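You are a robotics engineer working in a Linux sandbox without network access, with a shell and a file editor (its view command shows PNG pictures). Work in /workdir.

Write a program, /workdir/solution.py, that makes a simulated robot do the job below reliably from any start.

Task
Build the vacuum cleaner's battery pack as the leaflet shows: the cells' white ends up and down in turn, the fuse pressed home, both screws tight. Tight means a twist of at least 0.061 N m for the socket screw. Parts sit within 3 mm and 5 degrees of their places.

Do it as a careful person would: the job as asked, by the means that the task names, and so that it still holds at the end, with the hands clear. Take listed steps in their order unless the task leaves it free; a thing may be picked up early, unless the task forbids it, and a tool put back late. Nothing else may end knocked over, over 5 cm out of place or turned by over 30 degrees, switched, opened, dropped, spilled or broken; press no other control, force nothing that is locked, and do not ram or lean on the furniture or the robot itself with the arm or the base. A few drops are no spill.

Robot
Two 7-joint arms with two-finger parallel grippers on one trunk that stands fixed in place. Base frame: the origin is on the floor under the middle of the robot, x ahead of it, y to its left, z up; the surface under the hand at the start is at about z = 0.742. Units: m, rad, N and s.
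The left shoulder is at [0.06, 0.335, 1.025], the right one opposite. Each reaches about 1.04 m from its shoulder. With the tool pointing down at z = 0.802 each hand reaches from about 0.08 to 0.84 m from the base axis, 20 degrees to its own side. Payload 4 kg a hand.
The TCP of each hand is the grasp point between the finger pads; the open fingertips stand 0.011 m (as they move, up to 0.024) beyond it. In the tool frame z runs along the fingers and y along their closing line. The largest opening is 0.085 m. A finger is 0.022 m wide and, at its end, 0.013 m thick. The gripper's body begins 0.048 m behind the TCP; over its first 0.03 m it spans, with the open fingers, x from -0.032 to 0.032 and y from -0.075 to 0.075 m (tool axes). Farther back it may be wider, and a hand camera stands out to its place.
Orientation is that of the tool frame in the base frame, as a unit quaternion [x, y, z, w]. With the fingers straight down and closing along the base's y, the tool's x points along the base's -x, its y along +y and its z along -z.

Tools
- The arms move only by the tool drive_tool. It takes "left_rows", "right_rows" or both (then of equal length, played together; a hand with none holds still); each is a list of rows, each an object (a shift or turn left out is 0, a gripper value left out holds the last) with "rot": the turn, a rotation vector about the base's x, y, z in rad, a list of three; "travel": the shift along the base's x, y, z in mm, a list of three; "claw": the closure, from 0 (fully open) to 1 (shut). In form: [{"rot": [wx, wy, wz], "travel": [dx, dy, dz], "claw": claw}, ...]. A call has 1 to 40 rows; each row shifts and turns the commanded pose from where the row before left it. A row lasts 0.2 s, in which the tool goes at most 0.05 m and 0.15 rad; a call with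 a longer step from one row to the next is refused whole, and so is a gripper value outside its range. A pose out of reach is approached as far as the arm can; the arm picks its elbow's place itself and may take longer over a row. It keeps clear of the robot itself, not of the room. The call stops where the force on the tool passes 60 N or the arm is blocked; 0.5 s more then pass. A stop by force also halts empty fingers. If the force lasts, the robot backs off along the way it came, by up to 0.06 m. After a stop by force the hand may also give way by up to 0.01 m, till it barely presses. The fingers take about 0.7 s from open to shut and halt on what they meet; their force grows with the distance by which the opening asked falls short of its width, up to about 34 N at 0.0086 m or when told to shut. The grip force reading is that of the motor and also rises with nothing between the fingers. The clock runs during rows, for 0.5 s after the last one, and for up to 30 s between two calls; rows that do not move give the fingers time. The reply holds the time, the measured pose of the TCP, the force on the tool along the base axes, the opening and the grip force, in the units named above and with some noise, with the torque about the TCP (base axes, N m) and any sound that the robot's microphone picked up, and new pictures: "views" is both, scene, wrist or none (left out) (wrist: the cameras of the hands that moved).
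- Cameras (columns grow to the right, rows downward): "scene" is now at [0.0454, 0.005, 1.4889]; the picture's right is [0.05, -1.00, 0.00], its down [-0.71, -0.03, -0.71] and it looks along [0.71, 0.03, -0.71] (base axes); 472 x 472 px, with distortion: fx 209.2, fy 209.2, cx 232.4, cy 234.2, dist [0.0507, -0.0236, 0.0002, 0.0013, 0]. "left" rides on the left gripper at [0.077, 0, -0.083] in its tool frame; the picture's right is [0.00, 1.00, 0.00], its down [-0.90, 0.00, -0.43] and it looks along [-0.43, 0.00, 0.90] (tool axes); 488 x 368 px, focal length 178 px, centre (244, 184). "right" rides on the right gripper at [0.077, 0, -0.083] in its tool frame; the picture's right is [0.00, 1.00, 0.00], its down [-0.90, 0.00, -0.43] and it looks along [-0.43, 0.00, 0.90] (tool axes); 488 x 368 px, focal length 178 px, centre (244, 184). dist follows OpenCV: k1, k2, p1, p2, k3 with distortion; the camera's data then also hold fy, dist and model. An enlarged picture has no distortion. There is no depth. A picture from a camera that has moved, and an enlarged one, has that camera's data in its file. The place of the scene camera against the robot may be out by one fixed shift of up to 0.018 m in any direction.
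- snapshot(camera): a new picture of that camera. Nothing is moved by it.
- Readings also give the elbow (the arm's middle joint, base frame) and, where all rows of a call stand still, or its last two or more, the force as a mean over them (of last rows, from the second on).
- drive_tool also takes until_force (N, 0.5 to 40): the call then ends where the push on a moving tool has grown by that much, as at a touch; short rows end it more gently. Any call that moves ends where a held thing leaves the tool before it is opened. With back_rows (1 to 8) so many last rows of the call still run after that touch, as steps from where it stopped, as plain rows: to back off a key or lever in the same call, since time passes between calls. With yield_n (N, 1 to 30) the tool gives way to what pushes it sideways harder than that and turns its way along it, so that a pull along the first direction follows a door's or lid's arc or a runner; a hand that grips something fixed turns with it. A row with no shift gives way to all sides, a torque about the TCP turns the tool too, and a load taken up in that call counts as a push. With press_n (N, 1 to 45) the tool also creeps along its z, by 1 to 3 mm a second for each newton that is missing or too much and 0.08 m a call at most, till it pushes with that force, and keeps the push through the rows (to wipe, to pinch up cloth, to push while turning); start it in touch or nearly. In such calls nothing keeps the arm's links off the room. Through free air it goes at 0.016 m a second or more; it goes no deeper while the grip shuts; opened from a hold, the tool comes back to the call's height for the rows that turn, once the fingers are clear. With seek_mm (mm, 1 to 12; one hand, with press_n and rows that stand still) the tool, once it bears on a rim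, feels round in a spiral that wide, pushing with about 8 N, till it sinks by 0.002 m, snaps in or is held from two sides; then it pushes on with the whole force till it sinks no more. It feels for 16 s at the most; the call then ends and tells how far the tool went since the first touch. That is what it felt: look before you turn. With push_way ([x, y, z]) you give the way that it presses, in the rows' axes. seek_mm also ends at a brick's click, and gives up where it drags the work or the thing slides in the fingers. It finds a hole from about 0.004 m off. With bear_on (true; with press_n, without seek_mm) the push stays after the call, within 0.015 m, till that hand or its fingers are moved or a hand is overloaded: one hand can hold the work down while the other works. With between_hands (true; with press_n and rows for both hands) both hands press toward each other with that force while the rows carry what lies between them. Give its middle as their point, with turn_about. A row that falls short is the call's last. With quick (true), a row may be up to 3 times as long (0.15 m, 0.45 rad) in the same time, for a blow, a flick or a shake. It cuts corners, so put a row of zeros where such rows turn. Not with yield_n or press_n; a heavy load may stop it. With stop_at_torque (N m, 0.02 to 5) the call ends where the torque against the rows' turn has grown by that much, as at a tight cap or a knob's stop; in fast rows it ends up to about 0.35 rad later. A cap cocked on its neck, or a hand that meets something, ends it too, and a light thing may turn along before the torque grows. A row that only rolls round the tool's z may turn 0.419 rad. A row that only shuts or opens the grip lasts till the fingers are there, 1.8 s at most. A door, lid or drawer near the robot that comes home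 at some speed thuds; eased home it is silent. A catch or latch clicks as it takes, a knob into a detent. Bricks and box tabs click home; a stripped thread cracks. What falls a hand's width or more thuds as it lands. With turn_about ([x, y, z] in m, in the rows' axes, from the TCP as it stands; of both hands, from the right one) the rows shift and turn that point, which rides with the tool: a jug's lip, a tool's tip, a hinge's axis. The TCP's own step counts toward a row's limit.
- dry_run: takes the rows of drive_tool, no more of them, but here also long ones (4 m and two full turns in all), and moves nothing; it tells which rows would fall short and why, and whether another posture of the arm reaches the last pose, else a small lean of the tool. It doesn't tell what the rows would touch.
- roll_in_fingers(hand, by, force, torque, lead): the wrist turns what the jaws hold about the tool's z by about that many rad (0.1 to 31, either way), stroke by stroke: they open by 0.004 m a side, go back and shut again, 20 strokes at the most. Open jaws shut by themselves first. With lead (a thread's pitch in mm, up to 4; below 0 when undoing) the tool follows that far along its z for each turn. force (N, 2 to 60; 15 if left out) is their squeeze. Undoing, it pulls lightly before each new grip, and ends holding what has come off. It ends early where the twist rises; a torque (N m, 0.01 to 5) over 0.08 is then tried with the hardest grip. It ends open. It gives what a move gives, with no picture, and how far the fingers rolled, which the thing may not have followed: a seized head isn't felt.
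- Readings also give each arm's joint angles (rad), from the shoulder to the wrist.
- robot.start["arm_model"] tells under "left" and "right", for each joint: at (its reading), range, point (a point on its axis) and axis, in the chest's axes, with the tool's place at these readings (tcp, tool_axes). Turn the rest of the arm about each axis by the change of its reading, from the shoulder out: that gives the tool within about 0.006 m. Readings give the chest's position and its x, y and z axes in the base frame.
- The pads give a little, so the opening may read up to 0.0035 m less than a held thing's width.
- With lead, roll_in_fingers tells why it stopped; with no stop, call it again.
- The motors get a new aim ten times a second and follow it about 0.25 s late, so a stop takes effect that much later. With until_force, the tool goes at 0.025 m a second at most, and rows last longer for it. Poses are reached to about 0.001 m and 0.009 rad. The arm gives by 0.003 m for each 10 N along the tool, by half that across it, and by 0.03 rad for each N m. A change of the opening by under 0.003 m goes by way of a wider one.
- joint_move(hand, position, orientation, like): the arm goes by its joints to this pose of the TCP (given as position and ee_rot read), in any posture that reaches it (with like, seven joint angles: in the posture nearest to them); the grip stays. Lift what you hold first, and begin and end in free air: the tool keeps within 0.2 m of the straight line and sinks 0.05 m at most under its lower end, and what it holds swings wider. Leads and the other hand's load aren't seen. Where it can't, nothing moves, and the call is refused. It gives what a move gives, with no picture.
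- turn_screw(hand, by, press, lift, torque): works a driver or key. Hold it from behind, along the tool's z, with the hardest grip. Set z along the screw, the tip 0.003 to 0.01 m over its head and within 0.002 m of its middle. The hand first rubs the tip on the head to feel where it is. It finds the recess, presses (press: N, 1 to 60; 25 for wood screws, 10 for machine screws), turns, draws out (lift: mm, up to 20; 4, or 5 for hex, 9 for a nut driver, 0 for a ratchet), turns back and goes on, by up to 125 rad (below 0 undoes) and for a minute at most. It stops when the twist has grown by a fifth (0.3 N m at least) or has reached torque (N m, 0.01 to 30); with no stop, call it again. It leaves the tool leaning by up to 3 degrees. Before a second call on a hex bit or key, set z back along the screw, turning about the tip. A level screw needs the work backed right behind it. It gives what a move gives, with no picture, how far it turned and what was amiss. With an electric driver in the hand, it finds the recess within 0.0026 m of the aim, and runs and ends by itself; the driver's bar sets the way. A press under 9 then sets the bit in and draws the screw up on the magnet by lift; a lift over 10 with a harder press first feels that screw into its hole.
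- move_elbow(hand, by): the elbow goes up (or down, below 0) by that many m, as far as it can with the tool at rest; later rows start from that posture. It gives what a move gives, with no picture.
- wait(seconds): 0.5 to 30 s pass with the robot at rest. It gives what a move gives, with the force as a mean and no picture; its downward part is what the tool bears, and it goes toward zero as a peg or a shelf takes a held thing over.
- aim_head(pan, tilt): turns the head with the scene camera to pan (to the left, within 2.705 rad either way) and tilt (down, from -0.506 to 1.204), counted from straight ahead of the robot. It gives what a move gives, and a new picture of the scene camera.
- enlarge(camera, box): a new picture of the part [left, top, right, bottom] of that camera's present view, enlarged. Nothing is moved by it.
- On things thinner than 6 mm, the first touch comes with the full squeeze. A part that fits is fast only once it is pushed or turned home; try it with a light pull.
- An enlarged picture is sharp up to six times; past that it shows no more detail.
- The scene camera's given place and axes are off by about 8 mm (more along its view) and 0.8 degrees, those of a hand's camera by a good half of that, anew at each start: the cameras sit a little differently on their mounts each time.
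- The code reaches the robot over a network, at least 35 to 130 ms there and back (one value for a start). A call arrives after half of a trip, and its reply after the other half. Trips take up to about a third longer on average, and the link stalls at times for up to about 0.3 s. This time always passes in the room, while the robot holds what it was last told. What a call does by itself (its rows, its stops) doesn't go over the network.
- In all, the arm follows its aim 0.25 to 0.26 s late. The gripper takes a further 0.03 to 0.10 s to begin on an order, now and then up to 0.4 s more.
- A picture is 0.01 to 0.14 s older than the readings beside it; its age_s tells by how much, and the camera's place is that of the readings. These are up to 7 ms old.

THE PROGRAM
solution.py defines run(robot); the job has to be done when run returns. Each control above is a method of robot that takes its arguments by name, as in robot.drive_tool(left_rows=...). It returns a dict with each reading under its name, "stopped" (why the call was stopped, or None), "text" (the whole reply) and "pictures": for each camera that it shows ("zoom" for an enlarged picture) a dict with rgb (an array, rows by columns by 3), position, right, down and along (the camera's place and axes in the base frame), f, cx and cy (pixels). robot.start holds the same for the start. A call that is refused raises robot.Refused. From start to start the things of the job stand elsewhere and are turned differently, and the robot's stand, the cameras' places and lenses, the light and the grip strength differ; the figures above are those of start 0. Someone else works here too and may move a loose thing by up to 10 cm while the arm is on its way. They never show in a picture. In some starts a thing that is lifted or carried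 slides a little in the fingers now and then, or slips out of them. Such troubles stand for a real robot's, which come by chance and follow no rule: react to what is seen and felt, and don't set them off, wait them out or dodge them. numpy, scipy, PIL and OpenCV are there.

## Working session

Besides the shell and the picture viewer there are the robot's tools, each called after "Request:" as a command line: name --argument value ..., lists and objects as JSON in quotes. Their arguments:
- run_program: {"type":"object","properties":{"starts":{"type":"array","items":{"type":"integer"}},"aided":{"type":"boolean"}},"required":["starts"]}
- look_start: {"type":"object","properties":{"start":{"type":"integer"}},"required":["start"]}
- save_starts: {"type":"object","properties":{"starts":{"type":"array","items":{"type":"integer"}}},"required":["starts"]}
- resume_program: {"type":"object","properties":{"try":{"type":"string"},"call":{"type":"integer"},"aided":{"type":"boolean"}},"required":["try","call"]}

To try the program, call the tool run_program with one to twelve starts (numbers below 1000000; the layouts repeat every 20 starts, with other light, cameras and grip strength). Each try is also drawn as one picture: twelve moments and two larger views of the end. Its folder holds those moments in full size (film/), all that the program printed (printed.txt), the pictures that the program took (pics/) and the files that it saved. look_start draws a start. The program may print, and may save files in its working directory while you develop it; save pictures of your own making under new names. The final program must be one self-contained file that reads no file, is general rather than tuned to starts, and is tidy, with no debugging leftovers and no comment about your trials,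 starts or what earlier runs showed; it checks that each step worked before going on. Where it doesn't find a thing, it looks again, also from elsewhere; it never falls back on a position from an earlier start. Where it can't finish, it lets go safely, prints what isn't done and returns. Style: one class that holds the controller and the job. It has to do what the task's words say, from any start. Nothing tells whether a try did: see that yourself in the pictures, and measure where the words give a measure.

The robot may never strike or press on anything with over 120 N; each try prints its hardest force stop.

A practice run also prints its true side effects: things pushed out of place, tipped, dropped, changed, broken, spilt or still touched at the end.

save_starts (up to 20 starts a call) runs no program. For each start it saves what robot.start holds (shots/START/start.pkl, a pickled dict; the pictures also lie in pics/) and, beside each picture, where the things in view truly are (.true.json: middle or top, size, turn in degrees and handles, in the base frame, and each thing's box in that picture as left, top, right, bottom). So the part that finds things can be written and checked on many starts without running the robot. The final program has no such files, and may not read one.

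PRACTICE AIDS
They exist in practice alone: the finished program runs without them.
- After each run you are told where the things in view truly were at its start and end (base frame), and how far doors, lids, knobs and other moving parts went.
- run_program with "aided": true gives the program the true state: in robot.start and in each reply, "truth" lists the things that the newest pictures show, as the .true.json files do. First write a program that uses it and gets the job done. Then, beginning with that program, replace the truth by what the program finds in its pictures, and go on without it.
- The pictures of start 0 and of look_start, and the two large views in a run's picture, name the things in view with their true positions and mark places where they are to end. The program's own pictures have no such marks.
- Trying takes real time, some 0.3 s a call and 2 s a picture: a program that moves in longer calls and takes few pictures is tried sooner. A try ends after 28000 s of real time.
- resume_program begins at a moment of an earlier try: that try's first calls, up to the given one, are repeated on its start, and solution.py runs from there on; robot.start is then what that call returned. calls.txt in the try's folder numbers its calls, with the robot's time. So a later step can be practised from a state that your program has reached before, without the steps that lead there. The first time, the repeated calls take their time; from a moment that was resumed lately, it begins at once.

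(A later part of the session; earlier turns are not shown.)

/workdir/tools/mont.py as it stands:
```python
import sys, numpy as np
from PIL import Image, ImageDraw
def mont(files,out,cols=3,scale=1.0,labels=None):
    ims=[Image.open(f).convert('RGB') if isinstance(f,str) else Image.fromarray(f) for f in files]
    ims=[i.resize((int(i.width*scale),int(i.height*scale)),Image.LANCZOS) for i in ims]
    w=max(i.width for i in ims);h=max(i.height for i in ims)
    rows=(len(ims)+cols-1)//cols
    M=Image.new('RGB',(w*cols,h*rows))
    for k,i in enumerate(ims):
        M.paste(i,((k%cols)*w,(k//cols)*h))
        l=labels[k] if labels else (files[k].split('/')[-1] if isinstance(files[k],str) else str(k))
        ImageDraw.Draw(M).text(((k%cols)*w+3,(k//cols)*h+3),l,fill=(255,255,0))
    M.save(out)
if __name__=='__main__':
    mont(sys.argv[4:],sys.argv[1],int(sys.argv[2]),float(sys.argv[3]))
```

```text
right joints allow a turn about the tool's z of: [5.934, -1.047]
chest position: [0.0001, -0.0001, 1.0247]
chest axes: [[1.0, 0.0, 0.0], [0.0, 1.0, 0.0], [0.0, 0.0, 1.0]]
head pan, tilt: [0.098, 0.981]

start 3: the program ran to its end; ended at 10 s after 9 calls; force stops 0; side effects: none; picture: runs/004_start3/film.png
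truly, at the start (base frame, m): lower cell carrier middle [0.394, 0.405, 0.748], turned -131.0 degrees; pack cell middle [0.432, -0.083, 0.755], turned -101.0 degrees; pack cell middle [0.426, -0.116, 0.755], turned -101.0 degrees; pack cell middle [0.42, -0.148, 0.755], turned -101.0 degrees; pack cell middle [0.414, -0.181, 0.755], turned -101.0 degrees; pack cell middle [0.408, -0.213, 0.755], turned -101.0 degrees; pack cell middle [0.402, -0.246, 0.755], turned -101.0 degrees; upper cell carrier middle [0.374, 0.108, 0.75], turned 83.0 degrees; protection board middle [0.382, 0.286, 0.747], turned 10.0 degrees; pack hood middle [0.559, 0.437, 0.787], turned 95.0 degrees; pack fuse middle [0.66, 0.137, 0.744], turned -127.0 degrees; socket screw middle [0.606, 0.008, 0.752], turned -33.0 degrees; socket screw middle [0.546, 0.092, 0.752], turned -80.0 degrees; board rest middle [0.5, 0.345, 0.748], turned -90.0 degrees; fuse block middle [0.565, 0.145, 0.747], turned -90.0 degrees; pack base middle [0.445, 0.112, 0.79], turned -90.0 degrees
truly, at the end (base frame, m): lower cell carrier middle [0.394, 0.405, 0.748], turned -131.0 degrees; pack cell middle [0.432, -0.083, 0.755], turned -101.0 degrees; pack cell middle [0.426, -0.116, 0.755], turned -101.0 degrees; pack cell middle [0.42, -0.148, 0.755], turned -101.0 degrees; pack cell middle [0.414, -0.181, 0.755], turned -101.0 degrees; pack cell middle [0.408, -0.213, 0.755], turned -101.0 degrees; pack cell middle [0.402, -0.246, 0.755], turned -101.0 degrees; upper cell carrier middle [0.374, 0.108, 0.75], turned 83.0 degrees; protection board middle [0.382, 0.286, 0.747], turned 10.0 degrees; pack hood middle [0.559, 0.437, 0.787], turned 95.0 degrees; pack fuse middle [0.66, 0.137, 0.744], turned -127.0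 degrees; socket screw middle [0.606, 0.008, 0.752], turned -33.0 degrees; socket screw middle [0.546, 0.092, 0.752], turned -80.0 degrees; hex screwdriver middle [0.604, -0.12, 0.823], turned -88.0 degrees; board rest middle [0.5, 0.345, 0.748], turned -90.0 degrees; screwdriver stand middle [0.605, -0.122, 0.765], turned -88.0 degrees
time_s: 5.1
left_position: [0.35, 0.55, 1.0995]
left_ee_rot: [0.0, 1.0, 0.0, 0.0]
left_contact_force: [0.0, -0.3, -0.4]
left_torque: [0.0, 0.01, -0.02]
left_width: 0.0855
left_finger_force: 0.1
left_joint angles: [0.195, 0.161, 1.014, 1.58, -0.136, 1.477, -2.316]
left_elbow: [0.1311, 0.3236, 1.441]
right_position: [0.3515, -0.5504, 1.0981]
right_ee_rot: [0.0, 1.0, 0.0, 0.0]
right_contact_force: [0.0, -0.7, -0.1]
right_torque: [0.0, -0.02, 0.05]
right_width: 0.0855
right_finger_force: 0.1
right_joint angles: [1.494, -0.728, 1.264, 1.581, 0.703, 1.766, 2.979]
right_elbow: [0.0481, -0.6027, 1.3399]
left joints allow a turn about the tool's z of: [5.411, -1.571]
right joints allow a turn about the tool's z of: [6.283, -0.349]
chest position: [0.0001, -0.0001, 1.0248]
chest axes: [[1.0, 0.0, 0.0], [0.0, 1.0, 0.0], [0.0, 0.0, 1.0]]
head pan, tilt: [0.201, 1.119]
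time_s: 9.9
left_position: [0.5202, 0.2999, 1.0509]
left_ee_rot: [0.0, 1.0, 0.0, 0.0]
left_contact_force: [0.8, 0.1, 0.4]
left_torque: [-0.04, 0.0, -0.03]
left_width: 0.0855
left_finger_force: 0.0
left_joint angles: [0.578, 0.431, 0.805, 1.405, -0.309, 1.433, -2.922]
left_elbow: [0.2141, 0.2388, 1.4054]
right_position: [0.5175, -0.1511, 1.0505]
right_ee_rot: [0.0, 1.0, 0.0, 0.0]
right_contact_force: [-0.4, 0.4, 0.6]
right_torque: [-0.02, 0.01, -0.02]
right_width: 0.0855
right_finger_force: 0.1
right_joint angles: [2.841, -0.707, 1.861, 1.3, 0.672, 1.593, 2.265]
right_elbow: [0.3212, -0.3957, 1.3478]
left joints allow a turn about the tool's z of: [6.283, -0.698]
right joints allow a turn about the tool's z of: [5.585, -1.047]
chest position: [0.0001, -0.0001, 1.0248]
chest axes: [[1.0, 0.0, 0.0], [0.0, 1.0, 0.0], [0.0, 0.0, 1.0]]
head pan, tilt: [0.101, 0.977]

start 4: the program ran to its end; ended at 9 s after 9 calls; force stops 0; side effects: none; picture: runs/004_start4/film.png
truly, at the start (base frame, m): lower cell carrier middle [0.299, 0.193, 0.748], turned -101.0 degrees; pack cell middle [0.323, -0.133, 0.755], turned -70.0 degrees; pack cell middle [0.335, -0.164, 0.755], turned -70.0 degrees; pack cell middle [0.346, -0.195, 0.755], turned -70.0 degrees; pack cell middle [0.358, -0.226, 0.755], turned -70.0 degrees; pack cell middle [0.369, -0.257, 0.755], turned -70.0 degrees; pack cell middle [0.38, -0.288, 0.755], turned -70.0 degrees; upper cell carrier middle [0.358, 0.242, 0.75], turned -93.0 degrees; protection board middle [0.557, 0.109, 0.758], turned -122.0 degrees; pack hood middle [0.564, 0.307, 0.787], turned -98.0 degrees; pack fuse middle [0.333, 0.043, 0.744], turned -84.0 degrees; socket screw middle [0.494, 0.065, 0.752],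 turned -63.0 degrees; hex screwdriver middle [0.564, -0.214, 0.823], turned -95.0 degrees; screwdriver stand middle [0.564, -0.215, 0.765], turned -95.0 degrees; screw block middle [0.505, -0.095, 0.748], turned -90.0 degrees; new cell tray middle [0.352, -0.211, 0.747], turned -70.0 degrees
truly, at the end (base frame, m): lower cell carrier middle [0.299, 0.193, 0.748], turned -101.0 degrees; pack cell middle [0.323, -0.133, 0.755], turned -70.0 degrees; pack cell middle [0.335, -0.164, 0.755], turned -70.0 degrees; pack cell middle [0.346, -0.195, 0.755], turned -70.0 degrees; pack cell middle [0.358, -0.226, 0.755], turned -70.0 degrees; pack cell middle [0.369, -0.257, 0.755], turned -70.0 degrees; pack cell middle [0.38, -0.288, 0.755], turned -70.0 degrees; upper cell carrier middle [0.358, 0.242, 0.75], turned -93.0 degrees; protection board middle [0.557, 0.109, 0.758], turned -122.0 degrees; pack hood middle [0.564, 0.307, 0.787], turned -98.0 degrees; pack fuse middle [0.333, 0.043, 0.744], turned -84.0 degrees; socket screw middle [0.588, -0.105, 0.752], turned 133.0 degrees; socket screw middle [0.494, 0.065, 0.752], turned -63.0 degrees; hex screwdriver middle [0.564, -0.214, 0.823], turned -95.0 degrees; screwdriver stand middle [0.564, -0.215, 0.765], turned -95.0 degrees; screw block middle [0.505, -0.095, 0.748], turned -90.0 degrees
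time_s: 3.7
left_position: [0.3501, 0.5506, 1.1016]
left_ee_rot: [0.0, 1.0, 0.0, 0.0]
left_contact_force: [0.3, 0.4, -0.6]
left_torque: [0.01, 0.0, 0.02]
left_width: 0.0852
left_finger_force: 0.0
left_joint angles: [-1.597, 0.649, -1.735, 1.52, 0.646, 1.71, 3.067]
left_elbow: [0.041, 0.5782, 1.3631]
right_position: [0.3494, -0.5479, 1.1006]
right_ee_rot: [0.0, 1.0, 0.0, 0.0]
right_contact_force: [0.0, 0.8, 0.0]
right_torque: [-0.02, -0.01, 0.01]
right_width: 0.0851
right_finger_force: 0.1
right_joint angles: [-1.6, 0.644, -1.735, 1.529, 0.641, 1.703, 3.065]
right_elbow: [0.0427, -0.5757, 1.3664]
left joints allow a turn about the tool's z of: [0.349, -6.283]
right joints allow a turn about the tool's z of: [6.283, -0.349]
chest position: [0.0001, -0.0, 1.0248]
chest axes: [[1.0, 0.0, 0.0], [0.0, 1.0, 0.0], [0.0, 0.0, 1.0]]
head pan, tilt: [0.051, 0.986]
time_s: 8.4
left_position: [0.5192, 0.2974, 1.0491]
left_ee_rot: [0.0, 1.0, 0.0, 0.0]
left_contact_force: [0.4, 0.1, -0.1]
left_torque: [0.01, 0.05, 0.01]
left_width: 0.0852
left_finger_force: 0.1
left_joint angles: [-0.614, 0.709, -1.356, 1.363, 0.689, 1.592, 2.482]
left_elbow: [0.2746, 0.4928, 1.3484]
right_position: [0.5193, -0.152, 1.0501]
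right_ee_rot: [-0.001, 1.0, 0.0, 0.0]
right_contact_force: [0.7, 0.0, 0.1]
right_torque: [0.0, -0.03, -0.04]
right_width: 0.0851
right_finger_force: 0.1
right_joint angles: [-0.211, 0.705, -1.199, 1.243, 0.649, 1.593, 2.274]
right_elbow: [0.3195, -0.3952, 1.3511]
left joints allow a turn about the tool's z of: [0.873, -6.109]
right joints allow a turn about the tool's z of: [5.934, -1.047]
chest position: [0.0001, -0.0, 1.0248]
chest axes: [[1.0, 0.0, 0.0], [0.0, 1.0, 0.0], [0.0, 0.0, 1.0]]
head pan, tilt: [0.098, 0.979]

start 5: the program ran to its end; ended at 10 s after 9 calls; force stops 0; side effects: none; picture: runs/004_start5/film.png
truly, at the start (base frame, m): lower cell carrier middle [0.311, 0.131, 0.748], turned -114.0 degrees; pack cell middle [0.358, -0.192, 0.755], turned -93.0 degrees; pack cell middle [0.357, -0.225, 0.755], turned -93.0 degrees; pack cell middle [0.355, -0.258, 0.755], turned -93.0 degrees; pack cell middle [0.354, -0.291, 0.755], turned -93.0 degrees; pack cell middle [0.352, -0.324, 0.755], turned -93.0 degrees; pack cell middle [0.351, -0.357, 0.755], turned -93.0 degrees; upper cell carrier middle [0.341, 0.288, 0.75], turned -46.0 degrees; protection board middle [0.404, 0.184, 0.747], turned 164.0 degrees; pack hood middle [0.525, 0.222, 0.787], turned 96.0 degrees; pack fuse middle [0.458, 0.107, 0.744], turned -99.0 degrees; socket screw middle [0.276, -0.287, 0.752], turned -158.0 degrees; hex screwdriver middle [0.558, -0.253, 0.823], turned -99.0 degrees; pack base middle [0.395, 0.012, 0.79], turned -90.0 degrees; fuse block middle [0.515, 0.045, 0.747], turned -90.0 degrees; screwdriver stand middle [0.558, -0.255, 0.765], turned -99.0 degrees
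truly, at the end (base frame, m): lower cell carrier middle [0.311, 0.131, 0.748], turned -114.0 degrees; pack cell middle [0.358, -0.192, 0.755], turned -93.0 degrees; pack cell middle [0.357, -0.225, 0.755], turned -93.0 degrees; pack cell middle [0.355, -0.258, 0.755], turned -93.0 degrees; pack cell middle [0.354, -0.291, 0.755], turned -93.0 degrees; pack cell middle [0.352, -0.324, 0.755], turned -93.0 degrees; pack cell middle [0.351, -0.357, 0.755], turned -93.0 degrees; upper cell carrier middle [0.341, 0.288, 0.75], turned -46.0 degrees; protection board middle [0.404, 0.184, 0.747], turned 164.0 degrees; pack hood middle [0.525, 0.222, 0.787], turned 96.0 degrees; pack fuse middle [0.458, 0.107, 0.744], turned -99.0 degrees; socket screw middle [0.497, -0.247, 0.752], turned 12.0 degrees; hex screwdriver middle [0.558, -0.253, 0.823], turned -99.0 degrees; screw block middle [0.505, -0.145, 0.748], turned -90.0 degrees; screwdriver stand middle [0.558, -0.255, 0.765], turned -99.0 degrees; board rest middle [0.45, 0.245, 0.748], turned -90.0 degrees
time_s: 4.8
left_position: [0.3496, 0.5492, 1.0993]
left_ee_rot: [0.0, 1.0, 0.0, 0.0]
left_contact_force: [0.9, 0.4, 0.3]
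left_torque: [0.01, 0.02, 0.02]
left_width: 0.085
left_finger_force: 0.1
left_joint angles: [-1.6, 0.649, -1.737, 1.531, 0.646, 1.703, 3.061]
left_elbow: [0.0392, 0.579, 1.3648]
right_position: [0.3509, -0.5496, 1.1002]
right_ee_rot: [0.0, 1.0, 0.0, 0.0]
right_contact_force: [0.8, 0.5, 0.4]
right_torque: [-0.01, -0.01, 0.0]
right_width: 0.0851
right_finger_force: 0.0
right_joint angles: [-1.569, 0.714, -1.806, 1.525, 0.705, 1.759, 2.991]
right_elbow: [0.046, -0.5991, 1.3458]
left joints allow a turn about the tool's z of: [0.349, -6.283]
right joints allow a turn about the tool's z of: [6.283, -0.349]
chest position: [-0.0001, 0.0, 1.0249]
chest axes: [[1.0, 0.0, 0.0], [0.0, 1.0, 0.0], [0.0, 0.0, 1.0]]
head pan, tilt: [-0.003, 0.99]
time_s: 9.4
left_position: [0.5187, 0.3013, 1.0502]
left_ee_rot: [0.0, 1.0, 0.0, 0.0]
left_contact_force: [-0.1, 0.2, -0.4]
left_torque: [-0.03, -0.06, 0.01]
left_width: 0.085
left_finger_force: 0.2
left_joint angles: [-0.625, 0.705, -1.354, 1.365, 0.686, 1.59, 2.492]
left_elbow: [0.2714, 0.4935, 1.3478]
right_position: [0.5168, -0.1508, 1.047]
right_ee_rot: [0.0, 1.0, 0.0, 0.0]
right_contact_force: [0.5, -0.5, 0.3]
right_torque: [-0.01, 0.01, 0.02]
right_width: 0.0851
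right_finger_force: 0.0
right_joint angles: [-0.222, 0.721, -1.236, 1.26, 0.674, 1.593, 2.246]
right_elbow: [0.3242, -0.3998, 1.3454]
left joints allow a turn about the tool's z of: [0.873, -6.283]
right joints allow a turn about the tool's z of: [5.934, -1.047]
chest position: [-0.0001, 0.0, 1.0249]
chest axes: [[1.0, 0.0, 0.0], [0.0, 1.0, 0.0], [0.0, 0.0, 1.0]]
head pan, tilt: [0.099, 0.977]

start 6: the program ran to its end; ended at 10 s after 9 calls; force stops 0; side effects: none; picture: runs/004_start6/film.png
truly, at the start (base frame, m): lower cell carrier middle [0.346, 0.356, 0.748], turned -99.0 degrees; pack cell middle [0.442, -0.035, 0.755], turned -96.0 degrees; pack cell middle [0.439, -0.067, 0.755], turned -96.0 degrees; pack cell middle [0.435, -0.1, 0.755], turned -96.0 degrees; pack cell middle [0.432, -0.133, 0.755], turned -96.0 degrees; pack cell middle [0.428, -0.166, 0.755], turned -96.0 degrees; pack cell middle [0.425, -0.199, 0.755], turned -96.0 degrees; upper cell carrier middle [0.512, 0.249, 0.75], turned -100.0 degrees; protection board middle [0.386, 0.382, 0.746], turned 81.0 degrees; pack hood middle [0.625, 0.387, 0.787], turned 87.0 degrees; pack fuse middle [0.648, 0.263, 0.744], turned 6.0 degrees; socket screw middle [0.374, 0.238, 0.752], turned -106.0 degrees; socket screw middle [0.348, 0.006, 0.752], turned -60.0 degrees; hex screwdriver middle [0.546, -0.119, 0.823], turned -67.0 degrees; board rest middle [0.5, 0.395, 0.748], turned -90.0 degrees; new cell tray middle [0.433, -0.117, 0.747], turned -96.0 degrees
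truly, at the end (base frame, m): lower cell carrier middle [0.346, 0.356, 0.748], turned -99.0 degrees; pack cell middle [0.442, -0.035, 0.755], turned -96.0 degrees; pack cell middle [0.439, -0.067, 0.755], turned -96.0 degrees; pack cell middle [0.435, -0.1, 0.755], turned -96.0 degrees; pack cell middle [0.432, -0.133, 0.755], turned -96.0 degrees; pack cell middle [0.428, -0.166, 0.755], turned -96.0 degrees; pack cell middle [0.425, -0.199, 0.755], turned -96.0 degrees; upper cell carrier middle [0.512, 0.249, 0.75], turned -100.0 degrees; protection board middle [0.386, 0.382, 0.746], turned 81.0 degrees; pack hood middle [0.625, 0.387, 0.787], turned 87.0 degrees; pack fuse middle [0.648, 0.263, 0.744], turned 6.0 degrees; socket screw middle [0.374, 0.238, 0.752], turned -106.0 degrees; socket screw middle [0.348, 0.006, 0.752], turned -60.0 degrees; hex screwdriver middle [0.546, -0.119, 0.823], turned -67.0 degrees; screwdriver stand middle [0.548, -0.12, 0.765], turned -67.0 degrees; board rest middle [0.5, 0.395, 0.748], turned -90.0 degrees
time_s: 4.7
left_position: [0.3498, 0.5495, 1.0989]
left_ee_rot: [0.0, 1.0, 0.0, 0.0]
left_contact_force: [0.8, 0.2, 0.1]
left_torque: [0.03, 0.0, 0.02]
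left_width: 0.0851
left_finger_force: 0.0
left_joint angles: [0.328, 0.199, 1.211, 1.585, -0.187, 1.487, -2.251]
left_elbow: [0.146, 0.3112, 1.4352]
right_position: [0.3516, -0.5504, 1.0996]
right_ee_rot: [0.0, 1.0, 0.0, 0.0]
right_contact_force: [0.8, 0.3, 0.2]
right_torque: [0.01, -0.01, -0.02]
right_width: 0.0851
right_finger_force: 0.1
right_joint angles: [-1.593, 0.648, -1.726, 1.524, 0.646, 1.702, 3.068]
right_elbow: [0.0398, -0.5763, 1.3642]
left joints allow a turn about the tool's z of: [5.411, -1.571]
right joints allow a turn about the tool's z of: [6.283, -0.349]
chest position: [-0.0, -0.0002, 1.0249]
chest axes: [[1.0, 0.0, 0.0], [0.0, 1.0, 0.0], [0.0, 0.0, 1.0]]
head pan, tilt: [0.162, 0.984]
time_s: 9.6
left_position: [0.5192, 0.3006, 1.0501]
left_ee_rot: [0.0, 1.0, 0.0, 0.0]
left_contact_force: [-1.1, -0.2, -0.7]
left_torque: [0.02, 0.0, -0.02]
left_width: 0.0851
left_finger_force: 0.1
left_joint angles: [0.695, 0.489, 1.03, 1.414, -0.417, 1.47, -2.819]
left_elbow: [0.2214, 0.2063, 1.3945]
right_position: [0.5194, -0.1525, 1.0522]
right_ee_rot: [0.0, 1.0, 0.0, 0.0]
right_contact_force: [0.3, 1.1, -0.5]
right_torque: [0.0, 0.01, 0.03]
right_width: 0.0851
right_finger_force: 0.0
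right_joint angles: [-0.215, 0.707, -1.206, 1.239, 0.653, 1.599, 2.272]
right_elbow: [0.3208, -0.3946, 1.3487]
left joints allow a turn about the tool's z of: [6.283, -0.698]
right joints allow a turn about the tool's z of: [5.934, -1.047]
chest position: [-0.0, -0.0002, 1.0249]
chest axes: [[1.0, 0.0, 0.0], [0.0, 1.0, 0.0], [0.0, 0.0, 1.0]]
head pan, tilt: [0.099, 0.979]

start 7: the program ran to its end; ended at 8 s after 9 calls; force stops 0; side effects: none; picture: runs/004_start7/film.png
truly, at the start (base frame, m): lower cell carrier middle [0.366, 0.386, 0.748], turned -70.0 degrees; pack cell middle [0.373, -0.071, 0.755], turned -82.0 degrees; pack cell middle [0.377, -0.104, 0.755], turned -82.0 degrees; pack cell middle [0.382, -0.137, 0.755], turned -82.0 degrees; pack cell middle [0.386, -0.17, 0.755], turned -82.0 degrees; pack cell middle [0.39, -0.202, 0.755], turned -82.0 degrees; pack cell middle [0.395, -0.235, 0.755], turned -82.0 degrees; upper cell carrier middle [0.448, 0.306, 0.75], turned -93.0 degrees; protection board middle [0.36, 0.238, 0.747], turned -61.0 degrees; pack hood middle [0.625, 0.35, 0.787], turned 91.0 degrees; pack fuse middle [0.539, 0.423, 0.744], turned -161.0 degrees; socket screw middle [0.495, -0.116, 0.752], turned -2.0 degrees; hex screwdriver middle [0.552, -0.139, 0.823], turned -69.0 degrees; board rest middle [0.5, 0.345, 0.748], turned -90.0 degrees; pack base middle [0.445, 0.112, 0.79], turned -90.0 degrees; fuse block middle [0.565, 0.145, 0.747], turned -90.0 degrees
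truly, at the end (base frame, m): lower cell carrier middle [0.366, 0.386, 0.748], turned -70.0 degrees; pack cell middle [0.373, -0.071, 0.755], turned -82.0 degrees; pack cell middle [0.377, -0.104, 0.755], turned -82.0 degrees; pack cell middle [0.382, -0.137, 0.755], turned -82.0 degrees; pack cell middle [0.386, -0.17, 0.755], turned -82.0 degrees; pack cell middle [0.39, -0.202, 0.755], turned -82.0 degrees; pack cell middle [0.395, -0.235, 0.755], turned -82.0 degrees; upper cell carrier middle [0.448, 0.306, 0.75], turned -93.0 degrees; protection board middle [0.36, 0.238, 0.747], turned -61.0 degrees; pack hood middle [0.625, 0.35, 0.787], turned 91.0 degrees; pack fuse middle [0.539, 0.423, 0.744], turned -161.0 degrees; socket screw middle [0.495, -0.116, 0.752], turned -2.0 degrees; socket screw middle [0.601, -0.245, 0.752], turned 121.0 degrees; hex screwdriver middle [0.552, -0.139, 0.823], turned -69.0 degrees; screwdriver stand middle [0.553, -0.14, 0.765], turned -69.0 degrees; board rest middle [0.5, 0.345, 0.748], turned -90.0 degrees
time_s: 4.0
left_position: [0.3507, 0.5502, 1.1005]
left_ee_rot: [-0.001, 1.0, 0.0, 0.0]
left_contact_force: [0.1, -0.4, 0.7]
left_torque: [0.03, 0.03, 0.02]
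left_width: 0.0855
left_finger_force: 0.1
left_joint angles: [-1.585, 0.681, -1.768, 1.524, 0.675, 1.731, 3.03]
left_elbow: [0.0432, 0.5881, 1.3562]
right_position: [0.349, -0.547, 1.0994]
right_ee_rot: [-0.001, 1.0, 0.0, 0.0]
right_contact_force: [-0.5, -0.5, -0.2]
right_torque: [0.0, 0.01, -0.02]
right_width: 0.0851
right_finger_force: 0.0
right_joint angles: [-1.604, 0.646, -1.738, 1.536, 0.641, 1.7, 3.063]
right_elbow: [0.04, -0.5767, 1.3663]
left joints allow a turn about the tool's z of: [0.349, -6.283]
right joints allow a turn about the tool's z of: [6.283, -0.349]
chest position: [0.0001, 0.0001, 1.0247]
chest axes: [[1.0, 0.0, 0.0], [0.0, 1.0, 0.0], [0.0, 0.0, 1.0]]
head pan, tilt: [0.161, 0.899]
time_s: 8.0
left_position: [0.5179, 0.2972, 1.0525]
left_ee_rot: [-0.001, 1.0, 0.001, -0.001]
left_contact_force: [-0.4, -0.1, -0.6]
left_torque: [-0.02, 0.03, 0.01]
left_width: 0.0855
left_finger_force: 0.1
left_joint angles: [-0.613, 0.695, -1.34, 1.358, 0.674, 1.592, 2.494]
left_elbow: [0.2721, 0.4891, 1.352]
right_position: [0.522, -0.1541, 1.0531]
right_ee_rot: [0.0, 1.0, -0.001, 0.0]
right_contact_force: [-0.2, 0.0, 0.5]
right_torque: [-0.03, -0.04, 0.01]
right_width: 0.0851
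right_finger_force: 0.1
right_joint angles: [-0.209, 0.709, -1.196, 1.225, 0.651, 1.606, 2.283]
right_elbow: [0.3202, -0.3923, 1.3472]
left joints allow a turn about the tool's z of: [0.873, -6.109]
right joints allow a turn about the tool's z of: [5.934, -1.047]
chest position: [0.0001, 0.0001, 1.0247]
chest axes: [[1.0, 0.0001, 0.0], [-0.0001, 1.0, 0.0], [0.0, 0.0, 1.0]]
head pan, tilt: [0.099, 0.977]

start 8: the program ran to its end; ended at 8 s after 9 calls; force stops 0; side effects: none; picture: runs/004_start8/film.png
truly, at the start (base frame, m): lower cell carrier middle [0.393, 0.296, 0.748], turned -91.0 degrees; pack cell middle [0.478, -0.152, 0.755], turned -90.0 degrees; pack cell middle [0.478, -0.185, 0.755], turned -90.0 degrees; pack cell middle [0.478, -0.218, 0.755], turned -90.0 degrees; pack cell middle [0.478, -0.251, 0.755], turned -90.0 degrees; pack cell middle [0.479, -0.284, 0.755], turned -90.0 degrees; pack cell middle [0.479, -0.317, 0.755], turned -90.0 degrees; upper cell carrier middle [0.402, 0.028, 0.75], turned -116.0 degrees; protection board middle [0.501, 0.288, 0.747], turned 96.0 degrees; pack hood middle [0.643, 0.309, 0.787], turned -81.0 degrees; pack fuse middle [0.676, 0.189, 0.744], turned 62.0 degrees; socket screw middle [0.392, -0.083, 0.752], turned 54.0 degrees; socket screw middle [0.432, -0.076, 0.752], turned 46.0 degrees; board rest middle [0.55, 0.295, 0.748], turned -90.0 degrees; pack base middle [0.495, 0.062, 0.79], turned -90.0 degrees; fuse block middle [0.615, 0.095, 0.747], turned -90.0 degrees
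truly, at the end (base frame, m): lower cell carrier middle [0.393, 0.296, 0.748], turned -91.0 degrees; pack cell middle [0.478, -0.152, 0.755], turned -90.0 degrees; pack cell middle [0.478, -0.185, 0.755], turned -90.0 degrees; pack cell middle [0.478, -0.218, 0.755], turned -90.0 degrees; pack cell middle [0.478, -0.251, 0.755], turned -90.0 degrees; pack cell middle [0.479, -0.284, 0.755], turned -90.0 degrees; pack cell middle [0.479, -0.317, 0.755], turned -90.0 degrees; upper cell carrier middle [0.402, 0.028, 0.75], turned -116.0 degrees; protection board middle [0.501, 0.288, 0.747], turned 96.0 degrees; pack hood middle [0.643, 0.309, 0.787], turned -81.0 degrees; pack fuse middle [0.676, 0.189, 0.744], turned 62.0 degrees; socket screw middle [0.392, -0.083, 0.752], turned 54.0 degrees; socket screw middle [0.432, -0.076, 0.752], turned 46.0 degrees; hex screwdriver middle [0.682, -0.105, 0.823], turned -77.0 degrees; board rest middle [0.55, 0.295, 0.748], turned -90.0 degrees; screw block middle [0.605, -0.095, 0.748], turned -90.0 degrees
time_s: 3.7
left_position: [0.3505, 0.552, 1.099]
left_ee_rot: [0.0, 1.0, 0.0, 0.0]
left_contact_force: [0.4, -0.1, 0.3]
left_torque: [-0.02, 0.07, 0.02]
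left_width: 0.0851
left_finger_force: 0.1
left_joint angles: [-1.595, 0.654, -1.733, 1.524, 0.653, 1.707, 3.067]
left_elbow: [0.0406, 0.5813, 1.3612]
right_position: [0.3514, -0.5504, 1.0995]
right_ee_rot: [0.0, 1.0, 0.0, 0.001]
right_contact_force: [0.7, -0.6, -1.1]
right_torque: [0.02, 0.01, -0.01]
right_width: 0.085
right_finger_force: 0.0
right_joint angles: [-1.595, 0.648, -1.728, 1.525, 0.644, 1.702, 3.068]
right_elbow: [0.0403, -0.5788, 1.3638]
left joints allow a turn about the tool's z of: [0.349, -6.283]
right joints allow a turn about the tool's z of: [6.283, -0.349]
chest position: [-0.0, 0.0002, 1.0248]
chest axes: [[1.0, 0.0, 0.0], [0.0, 1.0, 0.0], [0.0, 0.0, 1.0]]
head pan, tilt: [0.098, 0.909]
time_s: 8.2
left_position: [0.5183, 0.2978, 1.0504]
left_ee_rot: [0.0, 1.0, 0.0, 0.0]
left_contact_force: [0.7, -0.2, 0.5]
left_torque: [0.01, 0.05, 0.0]
left_width: 0.0851
left_finger_force: 0.0
left_joint angles: [-0.618, 0.707, -1.358, 1.363, 0.688, 1.592, 2.484]
left_elbow: [0.2727, 0.4913, 1.3476]
right_position: [0.5192, -0.1488, 1.0496]
right_ee_rot: [0.001, 1.0, -0.001, -0.002]
right_contact_force: [-0.8, -0.6, 0.2]
right_torque: [-0.01, -0.01, -0.01]
right_width: 0.085
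right_finger_force: 0.1
right_joint angles: [-0.202, 0.716, -1.21, 1.236, 0.66, 1.602, 2.258]
right_elbow: [0.3235, -0.3936, 1.3453]
left joints allow a turn about the tool's z of: [0.873, -6.109]
right joints allow a turn about the tool's z of: [5.934, -1.047]
chest position: [-0.0, 0.0002, 1.0248]
chest axes: [[1.0, 0.0, 0.0], [0.0, 1.0, 0.0], [0.0, 0.0, 1.0]]
head pan, tilt: [0.101, 0.981]

start 9: the program ran to its end; ended at 9 s after 9 calls; force stops 0; side effects: none; picture: runs/004_start9/film.png
truly, at the start (base frame, m): lower cell carrier middle [0.495, 0.419, 0.748], turned 112.0 degrees; pack cell middle [0.555, -0.095, 0.755], turned -105.0 degrees; pack cell middle [0.547, -0.127, 0.755], turned -105.0 degrees; pack cell middle [0.538, -0.158, 0.755], turned -105.0 degrees; pack cell middle [0.53, -0.19, 0.755], turned -105.0 degrees; pack cell middle [0.521, -0.222, 0.755], turned -105.0 degrees; pack cell middle [0.513, -0.254, 0.755], turned -105.0 degrees; upper cell carrier middle [0.612, 0.193, 0.75], turned 94.0 degrees; protection board middle [0.699, 0.355, 0.747], turned -33.0 degrees; pack hood middle [0.468, 0.136, 0.787], turned -81.0 degrees; pack fuse middle [0.742, 0.032, 0.744], turned -54.0 degrees; hex screwdriver middle [0.662, -0.129, 0.823], turned -85.0 degrees; new cell tray middle [0.534, -0.174, 0.747], turned -105.0 degrees; board rest middle [0.6, 0.345, 0.748], turned -90.0 degrees; pack base middle [0.545, 0.112, 0.79], turned -90.0 degrees; screwdriver stand middle [0.663, -0.13, 0.765], turned -85.0 degrees
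truly, at the end (base frame, m): lower cell carrier middle [0.495, 0.419, 0.748], turned 112.0 degrees; pack cell middle [0.555, -0.095, 0.755], turned -105.0 degrees; pack cell middle [0.547, -0.127, 0.755], turned -105.0 degrees; pack cell middle [0.538, -0.158, 0.755], turned -105.0 degrees; pack cell middle [0.53, -0.19, 0.755], turned -105.0 degrees; pack cell middle [0.521, -0.222, 0.755], turned -105.0 degrees; pack cell middle [0.513, -0.254, 0.755], turned -105.0 degrees; upper cell carrier middle [0.612, 0.193, 0.75], turned 94.0 degrees; protection board middle [0.699, 0.355, 0.747], turned -33.0 degrees; pack hood middle [0.468, 0.136, 0.787], turned -81.0 degrees; pack fuse middle [0.742, 0.032, 0.744], turned -54.0 degrees; socket screw middle [0.594, -0.037, 0.752], turned 162.0 degrees; socket screw middle [0.474, -0.003, 0.752], turned 93.0 degrees; hex screwdriver middle [0.662, -0.129, 0.823], turned -85.0 degrees; new cell tray middle [0.534, -0.174, 0.747], turned -105.0 degrees; board rest middle [0.6, 0.345, 0.748], turned -90.0 degrees
time_s: 4.2
left_position: [0.3489, 0.5493, 1.1001]
left_ee_rot: [-0.001, 1.0, 0.0, 0.001]
left_contact_force: [0.1, 0.5, 0.2]
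left_torque: [-0.03, -0.03, -0.01]
left_width: 0.085
left_finger_force: 0.1
left_joint angles: [-1.592, 0.682, -1.777, 1.531, 0.675, 1.731, 3.025]
left_elbow: [0.0428, 0.5913, 1.3556]
right_position: [0.3513, -0.5487, 1.0999]
right_ee_rot: [0.0, 1.0, 0.0, 0.0]
right_contact_force: [-0.3, 0.5, -0.3]
right_torque: [-0.01, -0.01, 0.0]
right_width: 0.0854
right_finger_force: 0.0
right_joint angles: [-1.593, 0.651, -1.735, 1.525, 0.648, 1.705, 3.06]
right_elbow: [0.0415, -0.5838, 1.3665]
left joints allow a turn about the tool's z of: [0.349, -6.283]
right joints allow a turn about the tool's z of: [6.283, -0.349]
chest position: [-0.0, 0.0001, 1.0247]
chest axes: [[1.0, 0.0, 0.0], [0.0, 1.0, 0.0], [0.0, 0.0, 1.0]]
head pan, tilt: [0.253, 1.119]
time_s: 9.1
left_position: [0.5207, 0.3013, 1.049]
left_ee_rot: [-0.001, 1.0, 0.0, 0.001]
left_contact_force: [0.7, -0.7, 0.2]
left_torque: [0.0, 0.02, -0.01]
left_width: 0.085
left_finger_force: 0.0
left_joint angles: [-0.62, 0.703, -1.34, 1.361, 0.681, 1.585, 2.499]
left_elbow: [0.2729, 0.4901, 1.3531]
right_position: [0.5195, -0.15, 1.0486]
right_ee_rot: [0.001, 1.0, -0.002, -0.003]
right_contact_force: [1.0, -0.6, -0.1]
right_torque: [0.01, -0.01, -0.02]
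right_width: 0.0854
right_finger_force: 0.1
right_joint angles: [-0.201, 0.712, -1.194, 1.236, 0.651, 1.599, 2.269]
right_elbow: [0.3234, -0.3914, 1.3463]
left joints allow a turn about the tool's z of: [0.873, -6.283]
right joints allow a turn about the tool's z of: [5.934, -1.047]
chest position: [-0.0, 0.0001, 1.0247]
chest axes: [[1.0, 0.0, 0.0], [0.0, 1.0, 0.0], [0.0, 0.0, 1.0]]
head pan, tilt: [0.099, 0.979]
```

```bash
cd /workdir; ls runs; cat runs/004*/printed.txt | head -60
```

```text
002_start1
003_start0
004_start0
004_start1
004_start2
004_start3
004_start4
004_start5
004_start6
004_start7
004_start8
004_start9
time_s: 3.5
left_position: [0.3481, 0.5491, 1.1001]
left_ee_rot: [0.0, 1.0, -0.001, 0.001]
left_contact_force: [0.1, -0.2, 1.0]
left_torque: [0.02, 0.02, 0.02]
left_width: 0.0854
left_finger_force: 0.0
left_joint angles: [-1.597, 0.677, -1.773, 1.532, 0.668, 1.726, 3.033]
left_elbow: [0.041, 0.5878, 1.3582]
right_position: [0.3485, -0.5502, 1.0977]
right_ee_rot: [0.0, 1.0, 0.002, 0.002]
right_contact_force: [1.1, 0.1, 0.9]
right_torque: [-0.01, -0.02, -0.02]
right_width: 0.0852
right_finger_force: 0.1
right_joint angles: [-1.597, 0.686, -1.777, 1.536, 0.675, 1.724, 3.028]
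right_elbow: [0.0396, -0.5902, 1.3544]
left joints allow a turn about the tool's z of: [0.349, -6.283]
right joints allow a turn about the tool's z of: [6.283, -0.349]
chest position: [-0.0, 0.0, 1.0249]
chest axes: [[1.0, 0.0, 0.0], [0.0, 1.0, 0.0], [0.0, 0.0, 1.0]]
head pan, tilt: [0.049, 0.784]
time_s: 8.4
left_position: [0.5226, 0.3013, 1.0506]
left_ee_rot: [0.0, 1.0, 0.0, 0.0]
left_contact_force: [-0.1, 0.0, -0.4]
left_torque: [-0.02, 0.0, 0.01]
left_width: 0.0854
left_finger_force: 0.1
left_joint angles: [-0.613, 0.702, -1.332, 1.349, 0.677, 1.59, 2.506]
left_elbow: [0.2727, 0.4903, 1.3514]
right_position: [0.5208, -0.1524, 1.0514]
right_ee_rot: [0.0, 1.0, 0.001, 0.001]
right_contact_force: [-0.4, -0.7, 0.6]
right_torque: [0.01, -0.01, -0.02]
right_width: 0.0852
right_finger_force: 0.2
right_joint angles: [-0.213, 0.712, -1.21, 1.236, 0.658, 1.6, 2.271]
right_elbow: [0.3221, -0.3965, 1.3451]
left joints allow a turn about the tool's z of: [0.873, -6.283]
right joints allow a turn about the tool's z of: [5.934, -1.047]
chest position: [-0.0, 0.0, 1.0249]
chest axes: [[1.0, 0.0, 0.0], [0.0, 1.0, 0.0], [0.0, 0.0, 1.0]]
head pan, tilt: [0.099, 0.979]
time_s: 4.6
left_position: [0.3495, 0.549, 1.1004]
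left_ee_rot: [0.0, 1.0, -0.001, 0.001]
left_contact_force: [-0.4, 0.5, 0.1]
left_torque: [0.04, 0.01, 0.0]
left_width: 0.085
left_finger_force: 0.0
left_joint angles: [-1.602, 0.649, -1.737, 1.529, 0.644, 1.703, 3.065]
left_elbow: [0.0383, 0.5773, 1.3619]
right_position: [0.35, -0.5527, 1.1012]
right_ee_rot: [0.001, 1.0, 0.002, 0.001]
right_contact_force: [0.6, -0.2, 0.8]
right_torque: [0.02, -0.02, 0.04]
right_width: 0.0854
right_finger_force: 0.1
right_joint angles: [-1.6, 0.658, -1.74, 1.518, 0.651, 1.714, 3.067]
```

```bash
cd /workdir; ls runs/004_start0 runs/004_start0/pics | tr '\n' ' '; python3 - <<'EOF'
import sys; sys.path.insert(0,'tools')
from mont import mont
mont([f'runs/004_start{s}/pics/002_zoom.png' for s in range(1,10)],'tmp/a.png',3,1.0,[str(s) for s in range(1,10)])
EOF
```

```text
runs/004_start0: calls.txt film film.png log.pkl pics printed.txt solution.py  runs/004_start0/pics: 000_left.json 000_left.png 000_right.json 000_right.png 000_scene.json 000_scene.png 002_scene.json 002_scene.png 003_zoom.json 003_zoom.png 004_zoom.json 004_zoom.png 006_left.json 006_left.png 007_zoom.json 007_zoom.png 008_right.json 008_right.png 009_zoom.json 009_zoom.png Traceback (most recent call last):
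  File "<stdin>", line 3, in <module>
  File "/workdir/tools/mont.py", line 4, in mont
    ims=[Image.open(f).convert('RGB') if isinstance(f,str) else Image.fromarray(f) for f in files]
         ~~~~~~~~~~^^^
    fp = builtins.open(filename, "rb")
FileNotFoundError: [Errno 2] No such file or directory: 'runs/004_start1/pics/002_zoom.png'
```

View /workdir/tmp/a.png

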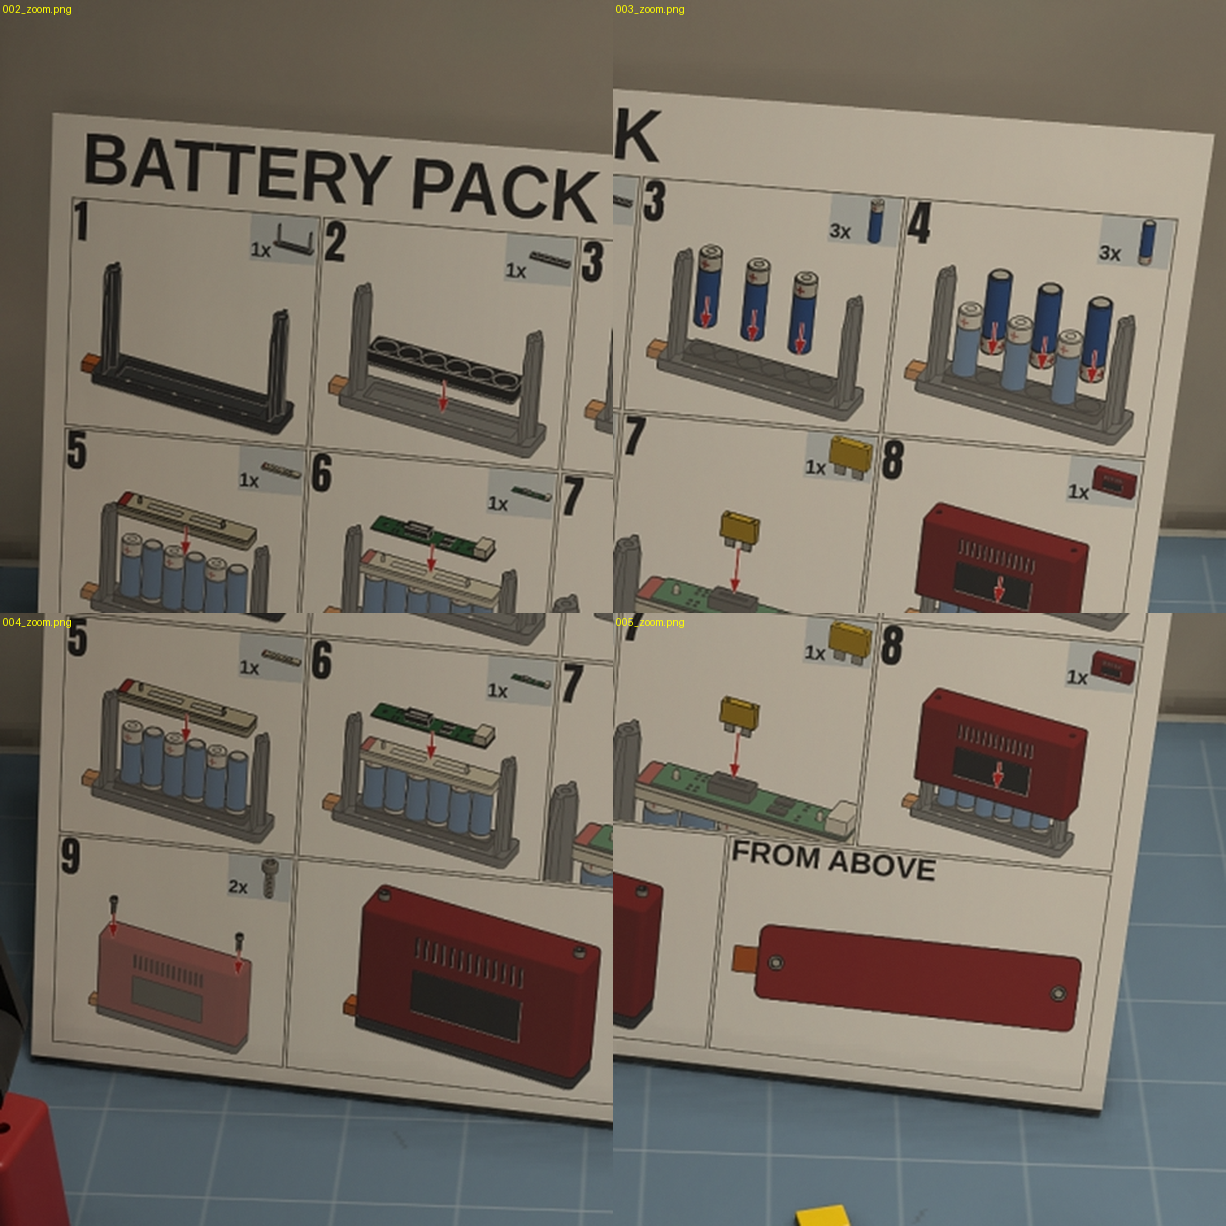

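```bash
cd /workdir; sed -i "/print(b.r\['text'\])/d" solution.py; python3 - <<'EOF'
import sys; sys.path.insert(0,'tools')
from mont import mont
mont([f'runs/004_start{s}/pics/003_zoom.png' for s in range(1,10)],'tmp/a.png',3,1.0,[str(s) for s in range(1,10)])
EOF
```

```text
Traceback (most recent call last):
  File "<stdin>", line 3, in <module>
  File "/workdir/tools/mont.py", line 4, in mont
    ims=[Image.open(f).convert('RGB') if isinstance(f,str) else Image.fromarray(f) for f in files]
         ~~~~~~~~~~^^^
FileNotFoundError: [Errno 2] No such file or directory: 'runs/004_start3/pics/003_zoom.png'
```

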